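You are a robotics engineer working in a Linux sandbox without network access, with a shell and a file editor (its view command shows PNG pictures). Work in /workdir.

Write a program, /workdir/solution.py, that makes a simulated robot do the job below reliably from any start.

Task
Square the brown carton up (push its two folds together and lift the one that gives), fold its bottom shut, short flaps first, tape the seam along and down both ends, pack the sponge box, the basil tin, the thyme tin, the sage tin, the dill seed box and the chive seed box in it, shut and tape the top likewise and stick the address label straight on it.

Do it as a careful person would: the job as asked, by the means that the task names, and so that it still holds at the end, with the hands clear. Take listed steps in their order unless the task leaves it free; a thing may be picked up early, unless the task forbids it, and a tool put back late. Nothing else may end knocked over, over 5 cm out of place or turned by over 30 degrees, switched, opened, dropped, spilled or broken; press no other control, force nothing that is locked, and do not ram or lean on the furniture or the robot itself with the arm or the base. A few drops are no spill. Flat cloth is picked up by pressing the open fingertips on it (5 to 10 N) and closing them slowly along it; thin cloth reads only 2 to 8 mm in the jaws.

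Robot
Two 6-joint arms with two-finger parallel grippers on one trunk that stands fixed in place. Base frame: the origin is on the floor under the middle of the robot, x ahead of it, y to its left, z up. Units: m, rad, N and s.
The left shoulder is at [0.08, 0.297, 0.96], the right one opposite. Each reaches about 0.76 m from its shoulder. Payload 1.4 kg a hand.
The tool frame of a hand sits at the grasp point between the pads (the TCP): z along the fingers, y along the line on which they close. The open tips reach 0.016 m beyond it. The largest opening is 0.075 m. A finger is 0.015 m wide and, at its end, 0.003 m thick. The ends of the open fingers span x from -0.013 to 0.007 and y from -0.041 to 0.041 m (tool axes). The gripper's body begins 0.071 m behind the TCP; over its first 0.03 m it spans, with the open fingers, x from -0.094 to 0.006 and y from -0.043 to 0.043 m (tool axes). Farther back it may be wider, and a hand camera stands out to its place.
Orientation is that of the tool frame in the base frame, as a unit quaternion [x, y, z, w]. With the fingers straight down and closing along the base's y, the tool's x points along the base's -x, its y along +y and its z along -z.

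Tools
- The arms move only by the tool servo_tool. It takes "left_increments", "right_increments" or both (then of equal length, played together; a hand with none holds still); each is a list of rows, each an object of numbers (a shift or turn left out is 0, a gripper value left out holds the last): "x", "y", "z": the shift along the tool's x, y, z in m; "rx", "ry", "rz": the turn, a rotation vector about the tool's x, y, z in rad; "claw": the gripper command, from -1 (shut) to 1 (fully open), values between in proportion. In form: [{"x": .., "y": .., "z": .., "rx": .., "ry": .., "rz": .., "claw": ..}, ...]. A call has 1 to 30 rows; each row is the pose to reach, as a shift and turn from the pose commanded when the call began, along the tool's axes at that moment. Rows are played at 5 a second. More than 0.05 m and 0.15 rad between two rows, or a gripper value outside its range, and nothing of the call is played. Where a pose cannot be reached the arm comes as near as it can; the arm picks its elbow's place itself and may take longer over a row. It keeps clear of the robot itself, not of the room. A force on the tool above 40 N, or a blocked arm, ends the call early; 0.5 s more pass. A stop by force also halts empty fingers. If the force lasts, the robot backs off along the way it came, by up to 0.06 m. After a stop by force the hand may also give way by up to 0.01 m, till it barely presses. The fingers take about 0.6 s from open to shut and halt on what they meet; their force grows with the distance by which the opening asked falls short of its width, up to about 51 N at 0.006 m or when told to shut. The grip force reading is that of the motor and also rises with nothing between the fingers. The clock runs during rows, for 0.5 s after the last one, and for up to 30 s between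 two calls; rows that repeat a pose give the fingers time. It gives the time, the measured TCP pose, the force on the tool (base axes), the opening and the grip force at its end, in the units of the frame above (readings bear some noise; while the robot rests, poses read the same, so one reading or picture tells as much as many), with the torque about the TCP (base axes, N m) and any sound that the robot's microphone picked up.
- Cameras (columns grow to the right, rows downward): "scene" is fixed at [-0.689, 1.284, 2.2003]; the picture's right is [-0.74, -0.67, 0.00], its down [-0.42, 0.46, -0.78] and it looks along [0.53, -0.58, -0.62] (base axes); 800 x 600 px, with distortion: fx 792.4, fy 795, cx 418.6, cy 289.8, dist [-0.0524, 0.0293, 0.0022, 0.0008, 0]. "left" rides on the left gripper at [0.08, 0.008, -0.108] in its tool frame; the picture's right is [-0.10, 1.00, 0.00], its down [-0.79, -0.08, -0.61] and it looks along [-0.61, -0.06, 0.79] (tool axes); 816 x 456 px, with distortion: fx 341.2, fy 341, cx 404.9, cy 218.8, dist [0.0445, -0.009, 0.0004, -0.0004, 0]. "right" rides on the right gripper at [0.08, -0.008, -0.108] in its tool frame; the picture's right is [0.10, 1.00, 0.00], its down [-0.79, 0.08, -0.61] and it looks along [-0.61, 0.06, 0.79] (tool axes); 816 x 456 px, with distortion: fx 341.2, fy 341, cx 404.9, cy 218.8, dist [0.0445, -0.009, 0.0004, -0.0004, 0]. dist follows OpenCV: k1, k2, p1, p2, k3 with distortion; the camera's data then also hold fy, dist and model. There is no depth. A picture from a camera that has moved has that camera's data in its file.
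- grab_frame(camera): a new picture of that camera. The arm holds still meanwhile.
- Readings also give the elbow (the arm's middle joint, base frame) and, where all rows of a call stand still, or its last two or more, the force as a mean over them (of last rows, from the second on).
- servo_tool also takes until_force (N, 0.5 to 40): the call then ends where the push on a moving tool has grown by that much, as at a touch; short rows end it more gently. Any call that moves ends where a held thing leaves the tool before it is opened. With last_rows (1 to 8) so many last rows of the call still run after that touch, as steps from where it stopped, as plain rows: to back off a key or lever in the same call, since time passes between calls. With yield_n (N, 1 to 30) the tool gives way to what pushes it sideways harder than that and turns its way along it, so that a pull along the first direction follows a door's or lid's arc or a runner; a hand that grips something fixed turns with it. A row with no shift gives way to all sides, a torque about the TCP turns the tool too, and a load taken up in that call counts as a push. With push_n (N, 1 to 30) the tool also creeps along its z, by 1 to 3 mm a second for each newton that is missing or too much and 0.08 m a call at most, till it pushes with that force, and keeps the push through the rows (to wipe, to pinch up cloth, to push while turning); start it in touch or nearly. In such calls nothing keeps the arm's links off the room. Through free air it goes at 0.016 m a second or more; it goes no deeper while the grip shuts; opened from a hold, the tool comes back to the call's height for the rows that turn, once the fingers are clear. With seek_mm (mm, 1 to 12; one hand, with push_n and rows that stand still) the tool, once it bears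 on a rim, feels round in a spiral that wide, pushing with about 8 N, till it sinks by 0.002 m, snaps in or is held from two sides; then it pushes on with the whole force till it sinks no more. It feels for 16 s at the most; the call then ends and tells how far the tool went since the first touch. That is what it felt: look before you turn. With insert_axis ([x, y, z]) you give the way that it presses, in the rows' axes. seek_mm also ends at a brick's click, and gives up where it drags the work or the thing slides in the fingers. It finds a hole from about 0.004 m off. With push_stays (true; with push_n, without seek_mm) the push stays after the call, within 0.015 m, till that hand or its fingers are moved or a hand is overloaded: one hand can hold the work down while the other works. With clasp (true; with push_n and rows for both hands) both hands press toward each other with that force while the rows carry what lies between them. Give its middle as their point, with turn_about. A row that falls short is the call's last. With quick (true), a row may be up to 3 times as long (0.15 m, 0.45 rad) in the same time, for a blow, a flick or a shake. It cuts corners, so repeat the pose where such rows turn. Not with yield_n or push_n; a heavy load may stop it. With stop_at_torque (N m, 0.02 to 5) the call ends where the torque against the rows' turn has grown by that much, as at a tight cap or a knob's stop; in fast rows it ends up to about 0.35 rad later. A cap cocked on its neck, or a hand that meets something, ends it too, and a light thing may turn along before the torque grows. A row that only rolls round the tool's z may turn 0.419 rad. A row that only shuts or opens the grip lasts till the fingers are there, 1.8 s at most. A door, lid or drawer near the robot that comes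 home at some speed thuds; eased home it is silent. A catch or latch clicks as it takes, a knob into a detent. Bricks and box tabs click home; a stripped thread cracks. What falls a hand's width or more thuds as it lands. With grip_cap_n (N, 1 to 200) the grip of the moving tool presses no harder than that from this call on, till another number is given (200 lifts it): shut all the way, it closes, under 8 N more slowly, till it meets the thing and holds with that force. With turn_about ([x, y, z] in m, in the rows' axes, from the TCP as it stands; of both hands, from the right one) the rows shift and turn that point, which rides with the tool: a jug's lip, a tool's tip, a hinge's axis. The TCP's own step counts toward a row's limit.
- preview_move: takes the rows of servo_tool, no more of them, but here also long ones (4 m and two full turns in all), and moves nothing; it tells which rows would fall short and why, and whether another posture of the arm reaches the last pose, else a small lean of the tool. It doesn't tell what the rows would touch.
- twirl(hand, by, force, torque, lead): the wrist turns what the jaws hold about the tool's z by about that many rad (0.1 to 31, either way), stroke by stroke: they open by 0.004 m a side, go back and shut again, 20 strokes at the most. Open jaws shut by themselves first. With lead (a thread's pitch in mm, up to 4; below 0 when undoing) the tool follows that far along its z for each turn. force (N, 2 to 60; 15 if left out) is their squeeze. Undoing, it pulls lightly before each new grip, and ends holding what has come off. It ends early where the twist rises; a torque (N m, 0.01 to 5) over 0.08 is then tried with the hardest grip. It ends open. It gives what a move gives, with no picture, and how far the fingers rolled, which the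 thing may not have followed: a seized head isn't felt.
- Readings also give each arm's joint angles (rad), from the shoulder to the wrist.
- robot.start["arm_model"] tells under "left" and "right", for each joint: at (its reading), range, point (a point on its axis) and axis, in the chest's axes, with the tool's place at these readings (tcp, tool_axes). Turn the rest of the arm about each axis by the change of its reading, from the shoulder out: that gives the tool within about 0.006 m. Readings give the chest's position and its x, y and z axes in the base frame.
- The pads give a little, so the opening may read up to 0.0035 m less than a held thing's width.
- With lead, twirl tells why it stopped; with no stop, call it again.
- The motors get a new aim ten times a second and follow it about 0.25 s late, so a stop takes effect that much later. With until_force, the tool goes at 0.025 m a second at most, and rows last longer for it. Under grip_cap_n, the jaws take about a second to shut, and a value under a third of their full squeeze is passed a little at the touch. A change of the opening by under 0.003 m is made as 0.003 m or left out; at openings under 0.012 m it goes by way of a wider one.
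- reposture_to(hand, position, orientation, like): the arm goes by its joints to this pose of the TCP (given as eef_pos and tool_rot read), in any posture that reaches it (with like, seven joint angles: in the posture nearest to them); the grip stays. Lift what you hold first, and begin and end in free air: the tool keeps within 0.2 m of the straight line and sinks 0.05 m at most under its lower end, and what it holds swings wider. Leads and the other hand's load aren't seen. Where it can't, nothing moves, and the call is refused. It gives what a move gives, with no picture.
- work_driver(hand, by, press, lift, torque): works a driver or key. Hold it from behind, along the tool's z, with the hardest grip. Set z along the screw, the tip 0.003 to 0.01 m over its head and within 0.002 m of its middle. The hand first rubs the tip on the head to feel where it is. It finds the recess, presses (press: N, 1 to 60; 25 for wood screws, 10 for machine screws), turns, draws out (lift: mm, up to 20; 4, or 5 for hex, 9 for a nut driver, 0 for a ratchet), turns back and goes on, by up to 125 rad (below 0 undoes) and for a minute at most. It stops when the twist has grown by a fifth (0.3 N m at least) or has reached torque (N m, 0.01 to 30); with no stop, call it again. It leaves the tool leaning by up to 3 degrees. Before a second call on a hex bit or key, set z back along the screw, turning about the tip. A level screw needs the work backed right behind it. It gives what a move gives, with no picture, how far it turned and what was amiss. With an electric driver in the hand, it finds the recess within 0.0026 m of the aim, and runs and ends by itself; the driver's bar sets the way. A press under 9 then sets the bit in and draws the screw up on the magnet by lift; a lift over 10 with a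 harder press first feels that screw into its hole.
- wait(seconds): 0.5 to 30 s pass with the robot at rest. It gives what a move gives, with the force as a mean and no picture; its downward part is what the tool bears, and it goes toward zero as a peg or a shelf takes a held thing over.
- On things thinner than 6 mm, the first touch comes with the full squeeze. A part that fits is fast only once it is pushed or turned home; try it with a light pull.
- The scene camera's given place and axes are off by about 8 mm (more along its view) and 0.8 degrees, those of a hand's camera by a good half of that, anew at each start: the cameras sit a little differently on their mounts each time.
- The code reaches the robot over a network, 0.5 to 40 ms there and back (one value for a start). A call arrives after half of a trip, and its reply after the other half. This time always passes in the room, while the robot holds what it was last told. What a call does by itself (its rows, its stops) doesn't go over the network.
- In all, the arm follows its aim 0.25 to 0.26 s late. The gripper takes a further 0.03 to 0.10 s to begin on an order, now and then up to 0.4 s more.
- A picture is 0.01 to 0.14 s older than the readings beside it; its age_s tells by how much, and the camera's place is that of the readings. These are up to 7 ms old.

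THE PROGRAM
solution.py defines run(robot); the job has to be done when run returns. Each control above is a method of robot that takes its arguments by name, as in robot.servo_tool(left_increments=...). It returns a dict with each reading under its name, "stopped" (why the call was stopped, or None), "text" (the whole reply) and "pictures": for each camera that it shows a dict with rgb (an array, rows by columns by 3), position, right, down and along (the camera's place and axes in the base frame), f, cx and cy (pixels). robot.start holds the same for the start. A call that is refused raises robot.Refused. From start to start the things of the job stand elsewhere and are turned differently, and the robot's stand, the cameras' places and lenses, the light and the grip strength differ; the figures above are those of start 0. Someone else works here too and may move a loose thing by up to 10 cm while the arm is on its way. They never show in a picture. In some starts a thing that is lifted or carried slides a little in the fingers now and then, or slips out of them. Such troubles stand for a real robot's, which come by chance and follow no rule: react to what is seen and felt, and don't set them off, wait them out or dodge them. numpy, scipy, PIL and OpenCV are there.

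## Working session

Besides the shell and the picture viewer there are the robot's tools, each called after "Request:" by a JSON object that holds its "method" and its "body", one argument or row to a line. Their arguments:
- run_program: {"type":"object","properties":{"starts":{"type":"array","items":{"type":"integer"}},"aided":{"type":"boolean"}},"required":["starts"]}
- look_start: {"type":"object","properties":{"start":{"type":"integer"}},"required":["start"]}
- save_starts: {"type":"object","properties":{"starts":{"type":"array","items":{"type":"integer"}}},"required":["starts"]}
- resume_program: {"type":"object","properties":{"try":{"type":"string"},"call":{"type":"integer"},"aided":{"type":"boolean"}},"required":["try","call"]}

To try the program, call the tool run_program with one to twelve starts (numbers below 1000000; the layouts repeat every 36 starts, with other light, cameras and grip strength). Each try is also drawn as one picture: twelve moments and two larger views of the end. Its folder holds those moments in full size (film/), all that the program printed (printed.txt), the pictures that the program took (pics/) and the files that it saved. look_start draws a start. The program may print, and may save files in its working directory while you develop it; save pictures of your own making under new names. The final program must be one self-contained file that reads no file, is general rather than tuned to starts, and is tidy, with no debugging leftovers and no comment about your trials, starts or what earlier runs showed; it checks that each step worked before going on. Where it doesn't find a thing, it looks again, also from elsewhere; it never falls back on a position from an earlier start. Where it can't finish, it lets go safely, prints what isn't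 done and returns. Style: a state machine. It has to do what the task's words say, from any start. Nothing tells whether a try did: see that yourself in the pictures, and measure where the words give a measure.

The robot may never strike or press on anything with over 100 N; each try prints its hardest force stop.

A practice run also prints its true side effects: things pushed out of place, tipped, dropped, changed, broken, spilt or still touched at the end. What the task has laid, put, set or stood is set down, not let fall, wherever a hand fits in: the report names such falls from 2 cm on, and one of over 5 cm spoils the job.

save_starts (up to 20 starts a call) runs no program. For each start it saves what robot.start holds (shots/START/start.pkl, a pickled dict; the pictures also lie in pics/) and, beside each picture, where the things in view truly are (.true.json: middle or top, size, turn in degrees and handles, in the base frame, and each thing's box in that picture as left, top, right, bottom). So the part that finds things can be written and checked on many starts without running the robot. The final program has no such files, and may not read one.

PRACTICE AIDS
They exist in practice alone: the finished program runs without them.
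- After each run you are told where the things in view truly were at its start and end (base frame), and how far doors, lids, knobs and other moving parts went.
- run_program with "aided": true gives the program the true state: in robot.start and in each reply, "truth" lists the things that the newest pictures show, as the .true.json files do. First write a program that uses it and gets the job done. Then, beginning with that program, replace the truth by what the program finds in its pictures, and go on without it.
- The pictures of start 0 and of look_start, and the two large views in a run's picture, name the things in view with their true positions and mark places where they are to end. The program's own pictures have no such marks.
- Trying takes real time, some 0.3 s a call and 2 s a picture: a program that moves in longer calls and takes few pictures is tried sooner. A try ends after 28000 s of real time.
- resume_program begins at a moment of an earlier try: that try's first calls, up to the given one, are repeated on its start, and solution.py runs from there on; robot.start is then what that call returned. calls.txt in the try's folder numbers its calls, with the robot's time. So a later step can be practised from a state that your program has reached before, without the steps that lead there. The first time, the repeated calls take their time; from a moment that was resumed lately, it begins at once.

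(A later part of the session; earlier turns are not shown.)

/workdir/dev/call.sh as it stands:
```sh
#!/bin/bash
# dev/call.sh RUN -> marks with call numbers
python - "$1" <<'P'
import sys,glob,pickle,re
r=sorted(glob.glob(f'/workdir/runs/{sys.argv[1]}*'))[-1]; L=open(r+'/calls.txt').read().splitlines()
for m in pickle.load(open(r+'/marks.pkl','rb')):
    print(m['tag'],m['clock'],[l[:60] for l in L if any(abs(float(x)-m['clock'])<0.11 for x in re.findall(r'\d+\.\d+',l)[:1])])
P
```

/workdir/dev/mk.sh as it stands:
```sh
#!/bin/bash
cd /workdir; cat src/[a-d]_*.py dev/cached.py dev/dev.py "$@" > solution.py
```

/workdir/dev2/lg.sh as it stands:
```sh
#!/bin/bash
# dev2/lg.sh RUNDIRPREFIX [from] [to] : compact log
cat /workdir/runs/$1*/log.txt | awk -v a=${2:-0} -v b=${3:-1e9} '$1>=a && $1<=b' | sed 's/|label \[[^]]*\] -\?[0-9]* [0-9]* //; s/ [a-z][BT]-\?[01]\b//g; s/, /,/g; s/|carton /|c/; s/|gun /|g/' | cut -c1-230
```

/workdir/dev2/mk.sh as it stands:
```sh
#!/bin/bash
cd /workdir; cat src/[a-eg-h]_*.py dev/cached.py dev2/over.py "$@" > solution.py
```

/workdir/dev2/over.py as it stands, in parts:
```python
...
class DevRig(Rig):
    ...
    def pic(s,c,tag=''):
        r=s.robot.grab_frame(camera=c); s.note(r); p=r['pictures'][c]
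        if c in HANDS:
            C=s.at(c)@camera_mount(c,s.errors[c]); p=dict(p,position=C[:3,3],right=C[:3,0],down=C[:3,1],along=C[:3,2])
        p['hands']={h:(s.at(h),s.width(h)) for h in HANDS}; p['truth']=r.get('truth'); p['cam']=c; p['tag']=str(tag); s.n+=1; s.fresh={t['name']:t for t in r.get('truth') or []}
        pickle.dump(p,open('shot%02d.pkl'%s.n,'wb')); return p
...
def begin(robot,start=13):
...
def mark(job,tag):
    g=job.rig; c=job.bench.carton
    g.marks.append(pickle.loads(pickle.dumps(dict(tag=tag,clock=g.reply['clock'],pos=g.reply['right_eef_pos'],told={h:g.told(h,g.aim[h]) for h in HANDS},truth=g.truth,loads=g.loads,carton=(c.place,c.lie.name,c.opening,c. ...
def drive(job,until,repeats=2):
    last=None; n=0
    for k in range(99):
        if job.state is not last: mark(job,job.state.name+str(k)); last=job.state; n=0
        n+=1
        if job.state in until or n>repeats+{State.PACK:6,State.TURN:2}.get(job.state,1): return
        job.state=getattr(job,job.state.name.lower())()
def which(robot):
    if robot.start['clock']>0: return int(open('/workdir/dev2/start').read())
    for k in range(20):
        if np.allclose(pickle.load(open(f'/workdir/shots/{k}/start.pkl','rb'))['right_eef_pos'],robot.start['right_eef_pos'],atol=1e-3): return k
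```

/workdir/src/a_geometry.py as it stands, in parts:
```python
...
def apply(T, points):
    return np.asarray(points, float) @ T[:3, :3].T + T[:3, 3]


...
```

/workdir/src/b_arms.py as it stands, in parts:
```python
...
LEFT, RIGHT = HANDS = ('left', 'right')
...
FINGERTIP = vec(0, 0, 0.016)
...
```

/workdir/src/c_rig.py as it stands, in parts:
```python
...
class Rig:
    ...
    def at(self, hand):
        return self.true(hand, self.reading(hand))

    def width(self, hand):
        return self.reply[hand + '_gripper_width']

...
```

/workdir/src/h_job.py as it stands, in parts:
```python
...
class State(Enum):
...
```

Request:
{"method": "run_program", "body": {
  "starts": [13,12],
  "aided": true
}}

```text
start 13: the program ran to its end; ended at 178 s after 60 calls; force stops 0; side effects: none; picture: runs/071_start13/film.png
truly, at the start (base frame, m): brown carton middle [0.397, 0.074, 0.742], turned -80.0 degrees; sponge box middle [0.458, 0.271, 0.77], turned 175.0 degrees; brown carton inside top [0.353, 0.067, 0.818], turned -80.0 degrees; basil tin middle [0.385, 0.453, 0.765], turned 164.0 degrees; thyme tin middle [0.373, 0.366, 0.765], turned 172.0 degrees; sage tin middle [0.361, 0.279, 0.765], turned -180.0 degrees; dill seed box middle [0.482, 0.442, 0.761], turned 169.0 degrees; chive seed box middle [0.471, 0.36, 0.761], turned 172.0 degrees; address label middle [0.402, -0.449, 0.824], turned -90.0 degrees; brown carton front bottom flap middle [0.309, 0.059, 0.742], turned to 0.0 degrees (shut 90.0, open 0.0); brown carton left bottom flap middle [0.307, 0.094, 0.748], turned to 0.0 degrees (shut 90.0, open 0.0); brown carton back bottom flap middle [0.334, -0.089, 0.751], turned to 0.0 degrees (shut 90.0, open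 0.0); goods board middle [0.423, 0.359, 0.744], turned 172.0 degrees; brown carton left wall middle [0.391, 0.109, 0.748], turned to 2.0 degrees (shut 90.0, open 0.0); brown carton back wall middle [0.422, -0.074, 0.751], turned to 178.0 degrees (shut 90.0, open 0.0); brown carton left top flap middle [0.474, 0.123, 0.748], turned to 0.0 degrees (shut 90.0, open 0.0)
truly, at the end (base frame, m): brown carton middle [0.287, -0.051, 0.866], turned -79.0 degrees; sponge box middle [0.458, 0.271, 0.77], turned 175.0 degrees; brown carton inside top [0.362, -0.037, 0.911], turned -79.0 degrees; basil tin middle [0.385, 0.453, 0.765], turned 164.0 degrees; thyme tin middle [0.373, 0.366, 0.765], turned 172.0 degrees; sage tin middle [0.361, 0.279, 0.765], turned -180.0 degrees; dill seed box middle [0.482, 0.442, 0.761], turned 169.0 degrees; chive seed box middle [0.471, 0.36, 0.761], turned 172.0 degrees; address label middle [0.402, -0.449, 0.824], turned -90.0 degrees; brown carton front bottom flap middle [0.317, -0.045, 0.941], turned to 52.2 degrees (shut 90.0, open 0.0); brown carton back bottom flap middle [0.409, -0.033, 0.94], turned to 52.6 degrees (shut 90.0, open 0.0); brown carton right bottom flap middle [0.378, -0.112, 0.909], turned to 96.8 degrees (shut 90.0, open 0.0); brown carton left bottom flap middle [0.348, 0.033, 0.913], turned to 90.1 degrees (shut 90.0, open 0.0); brown carton back wall middle [0.439, -0.027, 0.866], turned to 91.9 degrees (shut 90.0, open 0.0); brown carton right wall middle [0.384, -0.149, 0.866], turned to 88.1 degrees (shut 90.0, open 0.0); brown carton front top flap middle [0.288, -0.051, 0.778], turned to 1.9 degrees (shut 90.0, open 0.0)
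truly, parts that move: brown carton front bottom flap turns from 90 (shut) to 0 (open) degrees: 0 at the start, -1.5 to 90.4 on the way, 52.2 at the end; brown carton left bottom flap turns from 90 (shut) to 0 (open) degrees: 0 at the start, 0 to 149.7 on the way, 90.1 at the end; brown carton back bottom flap turns from 90 (shut) to 0 (open) degrees: 0 at the start, -3.8 to 90.3 on the way, 52.6 at the end; brown carton left wall turns from 90 (shut) to 0 (open) degrees: 2 at the start, 2 to 135.1 on the way, 88.1 at the end; brown carton back wall turns from 90 (shut) to 0 (open) degrees: 178 at the start, 45 to 178 on the way, 91.9 at the end; brown carton left top flap turns from 90 (shut) to 0 (open) degrees: 0 at the start, 0 to 0 on the way, -0 at the end; brown carton front top flap turns from 90 (shut) to 0 (open) degrees: 0 at the start, -0.6 to 12.8 on the way, 1.9 at the end; brown carton back top flap turns from 90 (shut) to 0 (open) degrees: 0 at the start, 0 to 1 on the way, 1 at the end
MARK SQUARE0 0.0
 seen TUBE [0.397 0.074] 10.0 off [-0.  0.] open 2.0 [0. 0. 0. 0.]
 seen TUBE [0.375 0.056] -3.0 off [6. 9.] open 2.0 [0. 0. 0. 0.]
 seen TUBE [ 0.397 -0.047] 0.0 off [-1. 13.] open 87.0 [0. 0. 0. 0.]
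MARK STAND2 46.8
  centre check [-2.  1.]
 seen BOTTOM_UP [ 0.367 -0.048] 0.0 off [17. -0.] open 75.0 [ 0.  0.  0. -0.]
MARK FOLD_SHORT4 72.3
 seen BOTTOM_UP [ 0.364 -0.049] 8.0 off [14. -1.] open 73.0 [ 0.  0.  0. -0.]
  centre check [ 1. -0.]
 seen BOTTOM_UP [ 0.36  -0.043] 10.0 off [-3.  6.] open 87.0 [-1. 97. -2. 98.]
MARK FOLD_LONG6 110.3
  centre check [ 1. -0.]
 seen BOTTOM_UP [ 0.361 -0.041] 11.0 off [2. 2.] open 87.0 [ 1. 91. 52. 97.]
  centre check [ 1. -0.]
 seen BOTTOM_UP [ 0.362 -0.039] 11.0 off [1. 2.] open 88.0 [53. 90. 52. 97.]

start 12: the program crashed; ended at 778 s after 270 calls; force stops 0; side effects: carton left is still touched; picture: runs/071_start12/film.png
truly, at the start (base frame, m): brown carton middle [0.445, 0.09, 0.742], turned -70.0 degrees; sponge box middle [0.6, 0.418, 0.77], turned -86.0 degrees; brown carton inside top [0.404, 0.074, 0.818], turned -70.0 degrees; basil tin middle [0.432, 0.317, 0.765], turned -96.0 degrees; thyme tin middle [0.52, 0.319, 0.765], turned -88.0 degrees; sage tin middle [0.608, 0.321, 0.765], turned -81.0 degrees; dill seed box middle [0.428, 0.414, 0.761], turned -91.0 degrees; chive seed box middle [0.51, 0.416, 0.761], turned -89.0 degrees; address label middle [0.416, -0.467, 0.824], turned -103.0 degrees; brown carton front bottom flap middle [0.362, 0.059, 0.742], turned to 0.0 degrees (shut 90.0, open 0.0); brown carton left bottom flap middle [0.354, 0.093, 0.748], turned to 0.0 degrees (shut 90.0, open 0.0); brown carton back bottom flap middle [0.414, -0.082, 0.751], turned to 0.0 degrees (shut 90.0, open 0.0); brown carton left wall middle [0.433, 0.123, 0.748], turned to 2.0 degrees (shut 90.0, open 0.0); goods board middle [0.519, 0.369, 0.744], turned -88.0 degrees;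 brown carton back wall middle [0.498, -0.051, 0.751], turned to 178.0 degrees (shut 90.0, open 0.0); brown carton left top flap middle [0.513, 0.152, 0.748], turned to 0.0 degrees (shut 90.0, open 0.0)
truly, at the end (base frame, m): brown carton middle [0.279, 0.383, 0.899], turned 26.0 degrees; sponge box middle [0.274, 0.406, 0.773], turned 30.0 degrees; brown carton inside top [0.263, 0.423, 0.822], turned 26.0 degrees; basil tin middle [0.201, 0.374, 0.768], turned -151.0 degrees; thyme tin middle [0.264, 0.407, 0.823], turned -146.0 degrees; sage tin middle [0.357, 0.441, 0.767], turned -145.0 degrees; dill seed box middle [0.353, 0.43, 0.804], turned -26.0 degrees; chive seed box middle [0.322, 0.395, 0.771], turned -150.0 degrees; address label middle [0.416, -0.467, 0.824], turned -103.0 degrees; brown carton right wall middle [0.386, 0.434, 0.828], turned to 87.8 degrees (shut 90.0, open 0.0); brown carton left top flap middle [0.24, 0.31, 0.822], turned to 89.8 degrees (shut 90.0, open 0.0); brown carton front top flap middle [0.304, 0.338, 0.862], turned to 90.2 degrees (shut 90.0, open 0.0); brown carton back top flap middle [0.312, 0.34, 0.786], turned to 89.9 degrees (shut 90.0, open 0.0); brown carton left wall middle [0.185, 0.335, 0.818], turned to 87.8 degrees (shut 90.0, open 0.0); brown carton front bottom flap middle [0.259, 0.428, 0.86], turned to 89.9 degrees (shut 90.0, open 0.0); brown carton back bottom flap middle [0.268, 0.431, 0.783], turned to 89.7 degrees (shut 90.0, open 0.0)
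truly, parts that move: brown carton front bottom flap turns from 90 (shut) to 0 (open) degrees: 0 at the start, -1.5 to 90.3 on the way, 89.9 at the end; brown carton left bottom flap turns from 90 (shut) to 0 (open) degrees: 0 at the start, 0 to 149.8 on the way, 89.7 at the end; brown carton back bottom flap turns from 90 (shut) to 0 (open) degrees: 0 at the start, -2.7 to 90.3 on the way, 89.7 at the end; brown carton left wall turns from 90 (shut) to 0 (open) degrees: 2 at the start, 2 to 135.1 on the way, 87.8 at the end; brown carton back wall turns from 90 (shut) to 0 (open) degrees: 178 at the start, 45 to 178 on the way, 92.2 at the end; brown carton left top flap turns from 90 (shut) to 0 (open) degrees: 0 at the start, 0 to 141.1 on the way, 89.8 at the end; brown carton front top flap turns from 90 (shut) to 0 (open) degrees: 0 at the start, -1.3 to 90.3 on the way, 90.2 at the end; brown carton back top flap turns from 90 (shut) to 0 (open) degrees: -0.2 at the start, -4 to 90.3 on the way, 89.9 at the end
 centre check [-0.  1.]
 seen UPRIGHT [0.372 0.02 ] -5.0 off [3. 1.] open 87.0 [-1.  0.  1. -2.]
  centre check [-1.  1.]
 seen UPRIGHT [0.373 0.02 ] -5.0 off [1. 0.] open 87.0 [-1.  0.  1. -2.]
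  centre check [-1.  1.]
 seen UPRIGHT [0.373 0.02 ] -5.0 off [-0.  0.] open 87.0 [-1.  0.  1. -1.]
  centre check [-1.  1.]
 seen UPRIGHT [0.373 0.02 ] -5.0 off [-0.  0.] open 87.0 [-1.  0.  1. -1.]
MARK FOLD_SHORT20 568.0
  centre check [-1.  0.]
 seen UPRIGHT [0.373 0.021] -5.0 off [-0.  1.] open 87.0 [-1. 85.  0. 91.]
MARK FOLD_LONG22 594.2
  centre check [-0.  1.]
 seen UPRIGHT [0.379 0.02 ] -4.0 off [ 6. -0.] open 88.0 [53. 89. 51. 91.]
MARK TAPE24 640.2
 seen UPRIGHT [0.43  0.016] 41.0 off [ 0. -3.] open 88.0 [53. 89. 51. 91.]
 gun off [ 0. -0.  0.] 0 0
  hold [-7.9 -4.4  1. ] res [-1.2  1.2 -0.1  0.1  0.1  0.1  0.2]
 gun off [11. -2.  0.] 1 0
 seen ON_SIDE [0.276 0.382] -64.0 off [124. 377.] open 88.0 [0. 0. 0. 0.]
Traceback (most recent call last):
  File "solution.py", line 1460, in run
    drive(begin(robot,which(robot)),[State.LABEL],1)
    ~~~~~^^^^^^^^^^^^^^^^^^^^^^^^^^^^^^^^^^^^^^^^^^^
  File "solution.py", line 1454, in drive
    job.state=getattr(job,job.state.name.lower())()
              ~~~~~~~~~~~~~~~~~~~~~~~~~~~~~~~~~~~^^
  File "solution.py", line 1175, in tape
    B = self.settle((45, 55, 65), [astride(), on_corner()], TAPING)
  File "solution.py", line 1010, in settle
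    if self.shove(self.site(self.bench.carton, yaws, touches, held)):
       ~~~~~~~~~~^^^^^^^^^^^^^^^^^^^^^^^^^^^^^^^^^^^^^^^^^^^^^^^^^^^
  File "solution.py", line 1000, in shove
    self.reach(start, at_ends(0.025, height=0.005))
    ~~~~~~~~~~^^^^^^^^^^^^^^^^^^^^^^^^^^^^^^^^^^^^^
  File "solution.py", line 951, in reach
    self.rig.travel(hand, T, opening)
    ~~~~~~~~~~~~~~~^^^^^^^^^^^^^^^^^^
  File "solution.py", line 466, in travel
    self.play(rows, None if opening is None else {hand: opening})
    ~~~~~~~~~^^^^^^^^^^^^^^^^^^^^^^^^^^^^^^^^^^^^^^^^^^^^^^^^^^^^
  File "solution.py", line 1353, in play
    try: Rig.play(s,rows,*a,**k)
         ~~~~~~~~^^^^^^^^^^^^^^^
  File "solution.py", line 350, in play
    raise (Slipped if 'left the tool' in (stopped or '') else Trouble)(stopped or 'a pose was out of reach')
<run_path>.Trouble: a pose was out of reach
```

```bash
cd /workdir; dev2/lg.sh 071_start12 640 | sed 's/ [a-z]B[0-9]*//g; s/ [a-z]W[0-9]*//g'; dev/call.sh 071_start12; ls runs/071_start12/film
```

```text
640.2 fold_flap:1127 bT51 fT52 lT89 rT91 |c[0.455,0.018,0.792] -94 90 l[460,18,920]F[-10,1,-1]w0 r[275,36,859]F[1,0,-3]w0
643.9 shove:1000 bT51 lT89 rT91 |c[0.455,0.018,0.792] -94 90 l[390,163,849]F[3,1,1]w0 r[275,36,860]F[2,0,-2]w0
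652.3 shove:1000 bT51 fT52 lT89 rT91 |c[0.455,0.018,0.792] -94 90 l[389,162,848]F[1,0,0]w0 r[369,-122,848]F[-2,-1,3]w0
654.0 shove:1001 bT51 fT52 lT89 rT91 |c[0.456,0.019,0.792] -94 90 l[387,134,825]F[-1,4,2]w0 r[373,-92,825]F[-3,-5,2]w0
658.6 shove:1002 bT51 fT52 lT89 rT91 |c[0.486,0.068,0.792] -49 90 l[350,99,824]F[2,2,-1]w0 r[508,-64,823]F[-5,-2,0]w0
660.1 shove:1005 bT51 fT52 lT89 rT91 |c[0.486,0.068,0.792] -49 90 l[329,119,848]F[0,-1,-1]w0 r[529,-82,851]F[-8,0,0]w0
667.5 take_gun:1139 bT51 fT52 lT89 |c[0.486,0.068,0.792] -49 90 |g[0.316,-0.334,0.778] 48 0 l[329,119,848]F[0,-1,0]w0 r[301,-378,834]F[-1,2,1]w50
669.9 take_gun:1143 bT51 fT52 lT89 |c[0.486,0.068,0.792] -49 90 |g[0.316,-0.334,0.778] 48 0 l[329,119,848]F[1,-2,-1]w0 r[300,-377,763]F[-2,1,2]w50
671.6 take_gun:1144 bT51 fT52 lT89 |c[0.486,0.068,0.792] -49 90 |g[0.316,-0.334,0.778] 48 0 l[329,119,848]F[1,0,-1]w0 r[300,-377,763]F[2,0,0]w22
672.9 tape:1177 bT51 fT52 lT89 |c[0.486,0.068,0.792] -49 90 |g[0.312,-0.338,0.834] 48 1 l[329,119,848]F[1,0,-1]w0 r[297,-381,821]F[1,1,-6]w22
684.1 tape:1178 bT51 fT52 lT89 |c[0.486,0.068,0.792] -49 90 |g[0.571,-0.141,0.942] 25 90 l[329,119,848]F[0,-1,0]w0 r[568,-119,979]F[0,0,-2]w22
691.5 lay_tape:1198 bT51 fT52 lT89 rT91 |c[0.486,0.068,0.792] -49 90 |g[0.571,-0.141,0.941] 26 90 l[402,52,922]F[2,-1,2]w55 r[568,-119,979]F[0,-1,-3]w22
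694.2 lay_tape:1199 bT89 fT88 lT90 |c[0.486,0.068,0.792] -49 90 |g[0.57,-0.141,0.941] 26 90 l[400,52,843]F[1,-1,10]w54 r[568,-119,979]F[-1,0,-3]w22
697.2 lay_tape:1201 bT90 fT89 lT90 |c[0.486,0.068,0.792] -49 90 |g[0.544,-0.116,0.922] -82 89 l[402,50,843]F[1,0,10]w54 r[538,-90,959]F[5,-6,-5]w22
699.7 lay_tape:1202 bT90 fT89 lT90 |c[0.486,0.068,0.792] -49 90 |g[0.543,-0.117,0.972] -88 89 l[402,50,843]F[0,1,11]w54 r[537,-90,1009]F[5,-5,-8]w22
703.9 lay_tape:1203 bT90 fT90 lT90 |c[0.486,0.068,0.792] -49 90 |g[0.532,-0.104,0.999] -68 90 l[401,52,842]F[2,-2,10]w54 r[529,-80,1032]F[-1,-2,6]w22
706.4 lay_tape:1205 bT90 fT90 lT90 |c[0.486,0.068,0.792] -49 90 |g[0.5,-0.065,1.0] -43 90 l[400,52,842]F[2,-1,10]w55 r[496,-41,1034]F[4,-1,5]w22
708.3 lay_tape:1206 bT90 fT90 lT90 rT91 |c[0.486,0.068,0.792] -49 90 |g[0.5,-0.064,1.0] -42 90 l[403,50,908]F[-2,0,-2]w55 r[496,-40,1034]F[3,-1,5]w22
713.2 lay_tape:1207 bT90 fT90 lT90 |c[0.486,0.068,0.792] -49 90 |g[0.5,-0.064,1.0] -42 90 l[425,117,880]F[1,0,2]w0 r[496,-40,1034]F[2,-1,4]w22
715.9 lay_tape:1208 bT90 fT90 lT90 |c[0.486,0.068,0.792] -49 90 |g[0.499,-0.064,1.0] -43 90 l[425,126,839]F[-2,0,21]w0 r[496,-40,1033]F[2,0,5]w22
723.8 lay_tape:1209 bT90 fT90 lT90 |c[0.486,0.068,0.792] -49 90 |g[0.313,0.148,0.98] -51 89 l[425,126,839]F[-1,1,22]w0 r[293,190,987]F[2,-4,2]w22
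727.3 lay_tape:1210 bT90 fT90 lT90 |c[0.486,0.068,0.792] -49 90 |g[0.293,0.17,0.963] -48 90 l[425,126,839]F[-2,-1,23]w0 r[278,207,972]F[-5,5,-1]w22
730.1 lay_tape:1211 bT90 fT90 lT90 |c[0.486,0.068,0.792] -49 90 |g[0.294,0.172,0.91] -48 91 l[425,126,839]F[0,-1,21]w0 r[279,209,919]F[-6,3,0]w22
732.0 lay_tape:1213 bT90 fT90 lT90 |c[0.486,0.068,0.792] -49 90 |g[0.312,0.152,0.922] -48 91 l[425,126,839]F[0,0,23]w0 r[298,187,940]F[-4,9,-5]w22
733.5 lay_tape:1213 bT90 fT90 lT90 |c[0.486,0.068,0.792] -49 90 |g[0.322,0.144,0.93] -46 91 l[426,126,839]F[0,-1,21]w0 r[310,175,952]F[-6,9,-3]w22
736.2 lay_tape:1214 bT90 fT90 lT90 |c[0.487,0.068,0.792] -49 90 |g[0.294,0.175,0.944] -49 90 l[425,126,839]F[0,1,22]w0 r[277,212,967]F[0,-1,-6]w22
738.4 lay_tape:1215 bT90 fT90 lT90 |c[0.487,0.068,0.792] -49 90 |g[0.294,0.176,0.944] -49 90 l[426,123,845]F[4,1,-3]w0 r[277,212,967]F[0,0,-7]w22
739.5 lay_tape:1216 bT90 fT90 lT90 |c[0.481,0.077,0.818] -48 92 |g[0.294,0.176,0.944] -49 90 l[426,122,885]F[1,-2,-6]w0 r[277,212,967]F[0,0,-7]w22
744.3 tape:1182 bT90 fT90 lT90 rT90 |c[0.279,0.383,0.899] 26 177 |g[0.29,0.178,0.946] -48 90 l[330,332,965]F[-1,1,1]w0 r[276,213,969]F[-1,0,-6]w22
760.9 tape:1183 fT90 lT90 rT90 |c[0.279,0.383,0.899] 26 177 |g[0.324,-0.323,0.828] 48 4 l[330,331,965]F[0,0,0]w0 r[307,-367,817]F[2,0,-2]w22
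762.5 put_gun:1154 fT90 lT90 rT90 |c[0.279,0.383,0.899] 26 177 |g[0.327,-0.323,0.783] 48 3 l[330,331,965]F[-1,1,0]w0 r[310,-367,771]F[0,0,0]w22
763.6 put_gun:1155 fT90 lT90 rT90 |c[0.279,0.383,0.899] 26 177 |g[0.328,-0.323,0.781] 48 2 l[330,331,965]F[-1,0,0]w0 r[311,-367,767]F[-1,0,3]w22
765.3 put_gun:1156 fT90 lT90 rT90 |c[0.279,0.383,0.899] 26 177 |g[0.329,-0.324,0.778] 48 0 l[330,331,965]F[0,0,1]w0 r[309,-367,766]F[0,0,1]w50
766.6 put_gun:1159 fT90 lT90 rT90 |c[0.279,0.383,0.899] 26 177 |g[0.329,-0.324,0.778] 48 0 l[330,331,965]F[-1,0,1]w0 r[306,-366,834]F[0,0,-2]w50
772.3 shove:1000 bT90 fT90 |c[0.279,0.383,0.899] 26 177 |g[0.329,-0.324,0.778] 48 0 l[406,444,847]F[5,2,-1]w0 r[307,-367,835]F[0,0,-2]w50
778.4 shove:1000 bT90 fT90 lT90 |c[0.279,0.383,0.899] 26 177 l[405,444,847]F[5,1,0]w0 r[259,230,811]F[1,0,3]w0
SQUARE0 0.0 ['1 0.1 s grab_frame']
STAND2 47.1 ['18 47.1 s servo_tool', '19 47.1 s grab_frame']
FOLD_SHORT4 73.4 ['28 73.4 s servo_tool', '29 73.4 s grab_frame']
FOLD_LONG6 111.2 ['40 111.2 s servo_tool', '41 111.3 s grab_frame']
TAPE8 159.9 ['54 159.9 s servo_tool', '55 159.9 s grab_frame']
TURN10 294.7 ['101 294.7 s servo_tool', '102 294.7 s grab_frame']
PACK13 354.7 ['122 354.7 s servo_tool', '123 354.7 s grab_frame']
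FOLD_SHORT20 568.0 ['205 568.0 s servo_tool', '206 568.0 s grab_frame']
FOLD_LONG22 594.2 ['212 594.2 s servo_tool', '213 594.2 s grab_frame']
TAPE24 640.2 ['225 640.2 s servo_tool', '226 640.2 s grab_frame']
00_0s.png
01_42s.png
02_73s.png
03_129s.png
04_197s.png
05_289s.png
06_368s.png
07_463s.png
08_530s.png
09_594s.png
10_660s.png
11_778s.png
```

View /workdir/runs/071_start12/film.png

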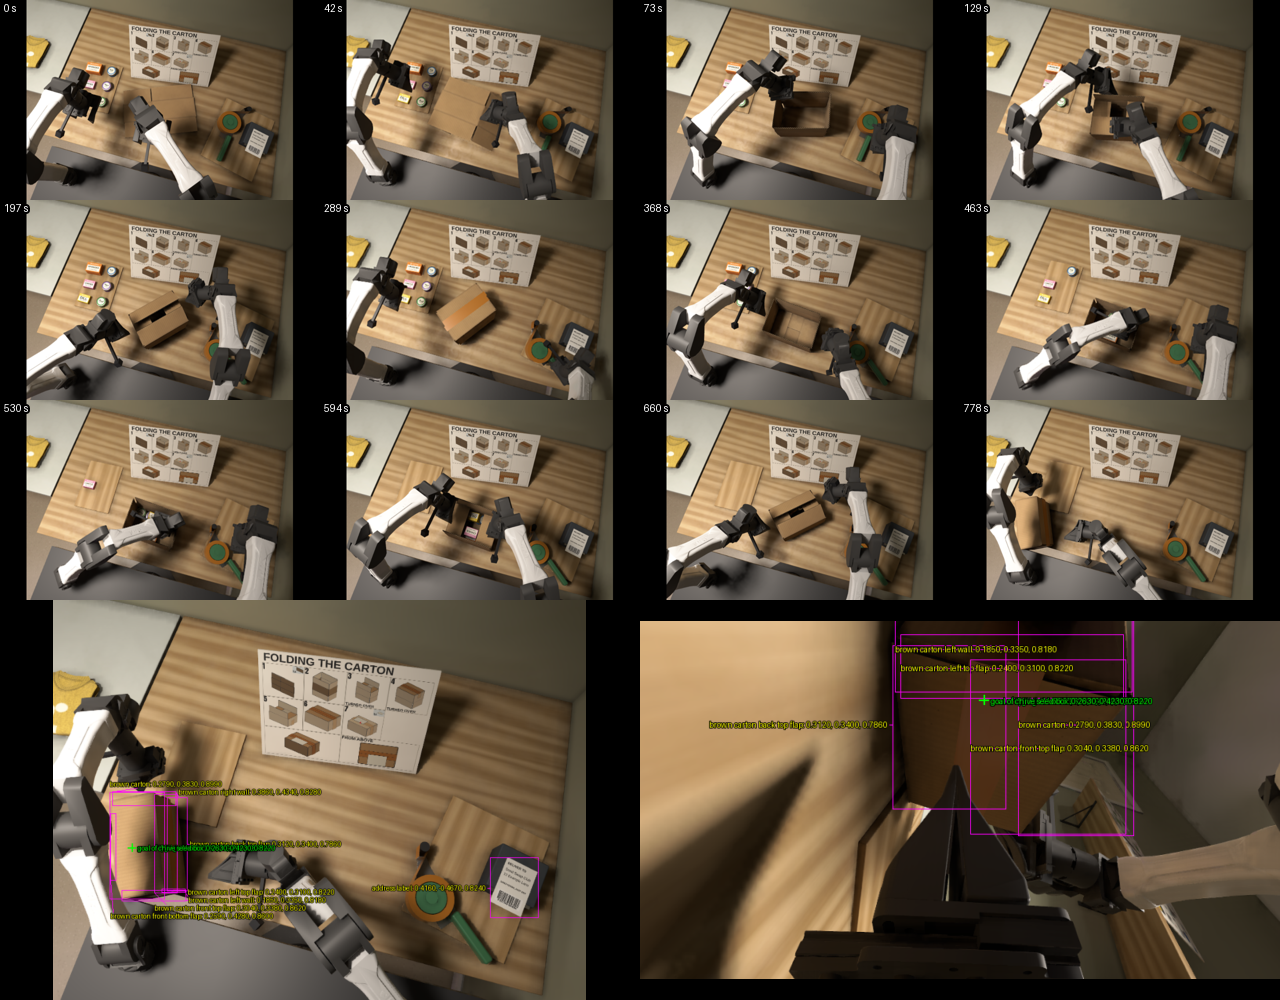

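```bash
cd /workdir; dev2/lg.sh 071_start12 236 275 | sed 's/ [a-z]T-\?[0-9]*//g; s/ [a-z]W[0-9]*//g; s/|g[^l]*l\[/l[/'; echo 12 > dev2/start; cat > dev2/x3.py <<'P'
def run(robot):
    job=begin(robot,which(robot)); g=job.rig; w=job.work
    def work(B,*t,**k):
        w(B,*t,**k); f=sys._getframe(1)
        if f.f_code.co_name=='lay_tape' and set(t[-1])=={LEFT} and g.width(LEFT)<0.01:
            g.pic(LEFT,f.f_lineno); g.pic('scene',f.f_lineno); mark(job,f'corner{f.f_lineno}')
            if apply(g.at(LEFT),FINGERTIP)[2]>0.87: raise SystemExit
    job.work=work; drive(job,[State.LABEL],1)
P
dev2/mk.sh dev2/x3.py
```

```text
237.4 lay_tape:1203 bB90 fB90 lB90 rB92 |c[0.343,-0.054,0.866] -45 90 l[366,29,916]F[-1,1,12]w55 r[504,-90,1107]F[2,0,7]w22
240.0 lay_tape:1205 bB90 fB90 lB90 rB92 |c[0.342,-0.054,0.866] -45 90 l[366,29,916]F[-1,1,11]w55 r[469,-54,1109]F[2,-1,2]w22
241.9 lay_tape:1206 bB90 fB90 lB90 rB92 |c[0.342,-0.054,0.866] -45 90 l[368,29,984]F[-5,2,-2]w55 r[469,-54,1109]F[2,-1,3]w22
246.8 lay_tape:1207 bB90 fB90 lB90 rB92 |c[0.342,-0.054,0.866] -45 90 l[387,98,953]F[-1,0,1]w0 r[469,-54,1109]F[1,0,3]w22
249.3 lay_tape:1208 bB90 fB90 lB90 |c[0.342,-0.054,0.866] -45 90 l[384,105,913]F[-1,0,22]w0 r[469,-54,1108]F[2,0,3]w22
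257.1 lay_tape:1209 bB90 fB90 lB90 |c[0.342,-0.054,0.866] -45 90 l[384,105,913]F[-1,0,22]w0 r[249,163,1060]F[1,-4,3]w22
260.7 lay_tape:1210 bB90 fB90 lB90 |c[0.343,-0.054,0.866] -45 90 l[385,105,913]F[-1,0,21]w0 r[233,180,1047]F[-5,7,0]w22
263.4 lay_tape:1211 bB90 fB90 lB90 |c[0.343,-0.054,0.866] -45 90 l[385,105,913]F[0,-1,21]w0 r[225,191,1027]F[-10,7,12]w22
265.3 lay_tape:1213 bB90 fB90 lB90 |c[0.343,-0.054,0.866] -45 90 l[385,105,913]F[-1,0,21]w0 r[251,167,1060]F[-9,8,13]w22
266.9 lay_tape:1213 bB90 fB90 lB90 |c[0.343,-0.054,0.866] -45 90 l[385,105,913]F[0,-1,21]w0 r[269,150,1075]F[-6,6,12]w22
269.6 lay_tape:1214 bB90 fB90 lB90 |c[0.342,-0.055,0.867] -45 90 l[384,104,913]F[-1,-1,23]w0 r[231,182,1045]F[0,-4,-4]w22
271.5 lay_tape:1215 bB90 fB90 lB90 |c[0.342,-0.054,0.867] -45 90 l[386,101,919]F[-1,0,1]w0 r[231,183,1045]F[0,-5,-4]w22
272.6 lay_tape:1216 bB90 fB90 lB90 |c[0.335,-0.045,0.888] -45 89 l[388,99,962]F[0,0,-3]w0 r[231,183,1045]F[0,-5,-4]w22
```

Request:
{"method": "resume_program", "body": {
  "try": "071_start12",
  "call": 226,
  "aided": true
}}

```text
start 12: the program ran to its end; ended at 739 s after 38 calls; force stops 0; side effects: pa gun is still touched; carton front top is still touched; picture: runs/072_start12/film.png
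truly, at the start (base frame, m): brown carton middle [0.445, 0.09, 0.742], turned -70.0 degrees; sponge box middle [0.6, 0.418, 0.77], turned -86.0 degrees; brown carton inside top [0.404, 0.074, 0.818], turned -70.0 degrees; basil tin middle [0.432, 0.317, 0.765], turned -96.0 degrees; thyme tin middle [0.52, 0.319, 0.765], turned -88.0 degrees; sage tin middle [0.608, 0.321, 0.765], turned -81.0 degrees; dill seed box middle [0.428, 0.414, 0.761], turned -91.0 degrees; chive seed box middle [0.51, 0.416, 0.761], turned -89.0 degrees; address label middle [0.416, -0.467, 0.824], turned -103.0 degrees; brown carton front bottom flap middle [0.362, 0.059, 0.742], turned to 0.0 degrees (shut 90.0, open 0.0); brown carton left bottom flap middle [0.354, 0.093, 0.748], turned to 0.0 degrees (shut 90.0, open 0.0); brown carton back bottom flap middle [0.414, -0.082, 0.751], turned to 0.0 degrees (shut 90.0, open 0.0); brown carton left wall middle [0.433, 0.123, 0.748], turned to 2.0 degrees (shut 90.0, open 0.0); goods board middle [0.519, 0.369, 0.744], turned -88.0 degrees; brown carton back wall middle [0.498, -0.051, 0.751], turned to 178.0 degrees (shut 90.0, open 0.0); brown carton left top flap middle [0.513, 0.152, 0.748], turned to 0.0 degrees (shut 90.0, open 0.0)
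truly, at the end (base frame, m): brown carton middle [0.482, 0.077, 0.818], turned -48.0 degrees; address label middle [0.416, -0.467, 0.824], turned -103.0 degrees; green tape gun middle [0.293, 0.177, 0.945], turned -49.0 degrees; brown carton left top flap middle [0.383, 0.071, 0.874], turned to 90.0 degrees (shut 90.0, open 0.0); brown carton left wall middle [0.353, 0.106, 0.835], turned to 87.8 degrees (shut 90.0, open 0.0); brown carton front top flap middle [0.458, 0.043, 0.866], turned to 90.3 degrees (shut 90.0, open 0.0); brown carton back top flap middle [0.404, -0.012, 0.862], turned to 90.2 degrees (shut 90.0, open 0.0); brown carton right top flap middle [0.478, -0.038, 0.847], turned to 90.6 degrees (shut 90.0, open 0.0); brown carton back wall middle [0.371, -0.029, 0.811], turned to 92.2 degrees (shut 90.0, open 0.0); brown carton right wall middle [0.5, -0.058, 0.794], turned to 87.8 degrees (shut 90.0, open 0.0); goods board middle [0.519, 0.369, 0.744], turned -88.0 degrees; carton leaflet middle [0.733, 0.021, 0.873], turned -83.0 degrees
truly, parts that move: brown carton front bottom flap turns from 90 (shut) to 0 (open) degrees: 0 at the start, -1.5 to 90.3 on the way, 90 at the end; brown carton left bottom flap turns from 90 (shut) to 0 (open) degrees: 0 at the start, 0 to 149.8 on the way, 89.7 at the end; brown carton back bottom flap turns from 90 (shut) to 0 (open) degrees: 0 at the start, -2.7 to 90.3 on the way, 90 at the end; brown carton left wall turns from 90 (shut) to 0 (open) degrees: 2 at the start, 2 to 135.1 on the way, 87.8 at the end; brown carton back wall turns from 90 (shut) to 0 (open) degrees: 178 at the start, 45 to 178 on the way, 92.2 at the end; brown carton left top flap turns from 90 (shut) to 0 (open) degrees: 0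 at the start, 0 to 141.1 on the way, 90 at the end; brown carton front top flap turns from 90 (shut) to 0 (open) degrees: 0 at the start, -2 to 90.3 on the way, 90.3 at the end; brown carton back top flap turns from 90 (shut) to 0 (open) degrees: -0.2 at the start, -4 to 90.3 on the way, 90.2 at the end
 resumed 071 TAPE24
MARK TAPE0 640.2
 seen UPRIGHT [0.43  0.016] 41.0 off [ 0. -3.] open 88.0 [53. 89. 51. 91.]
 gun off [ 0. -0.  0.] 0 0
  hold [-7.7 -4.1  1.3] res [-1.8  1.7  0.4 -0.2  0.7 -0.3  0.4]
MARK corner1208 715.4
MARK corner1215 737.9
MARK corner1216 739.1
```

```bash
cd /workdir; cat dev/sm.py | head -30; python dev/sm.py 072 4 5 6 7 8 9 -c 2 -s 0.8
```

```text
import sys; sys.path.insert(0,'/workdir/dev')
from vis import *
import glob,argparse
from PIL import ImageDraw
a=argparse.ArgumentParser(); a.add_argument('run'); a.add_argument('ks',nargs='*',type=int); a.add_argument('-c',type=int,default=2); a.add_argument('-s',type=float,default=1.0); a.add_argument('-g',type=float,default=0.7); a.add_argument('-crop',type=int,nargs=4)
a=a.parse_args()
a.run='' if a.run=='.' else a.run
run=sorted(glob.glob(f'/workdir/runs/{a.run}*'))[-1].split('/')[-1]
ks=a.ks or sorted(int(f.split('shot')[-1][:-4]) for f in glob.glob(f'/workdir/runs/{run}/shot*.pkl'))
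import os; os.path.exists('/tmp/m.png') and os.remove('/tmp/m.png')
ims=[]
for k in ks:
    p=shot(run,k); im=Image.fromarray((255*(p['rgb']/255.)**a.g).astype('uint8'))
    if p['cam']!='scene':
        if p['down'][2]>0: im=im.rotate(180)
    elif a.crop: im=im.crop(a.crop); im=im.resize((int(im.width*456/im.height),456),Image.BICUBIC)
    else: im=im.resize((608,456),Image.LANCZOS)
    im=im.resize((int(im.width*a.s),int(im.height*a.s)),Image.LANCZOS); ImageDraw.Draw(im).text((3,3),f"{k} {p['cam']} {p.get('tag','')}",fill=(255,255,0)); ims.append(im)
w=max(i.width for i in ims); h=max(i.height for i in ims); W=Image.new('RGB',(w*a.c,h*((len(ims)+a.c-1)//a.c)))
for i,im in enumerate(ims): W.paste(im,((i%a.c)*w,(i//a.c)*h))
W.save('/tmp/m.png')Traceback (most recent call last):
  File "/workdir/dev/sm.py", line 13, in <module>
    p=shot(run,k); im=Image.fromarray((255*(p['rgb']/255.)**a.g).astype('uint8'))
  File "/workdir/dev/vis.py", line 28, in shot
    def shot(run,k): return pickle.load(open(f'/workdir/runs/{run}/shot{k:02d}.pkl','rb'))
                                        ~~~~^^^^^^^^^^^^^^^^^^^^^^^^^^^^^^^^^^^^^^^^^^^^^
FileNotFoundError: [Errno 2] No such file or directory: '/workdir/runs/072_start12/shot08.pkl'
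```

```bash
cd /workdir; python dev/sm.py 072 2 3 4 5 6 7 -c 2 -s 0.85 -g 0.6 -crop 200 150 600 450
```

```text
(no output)
```

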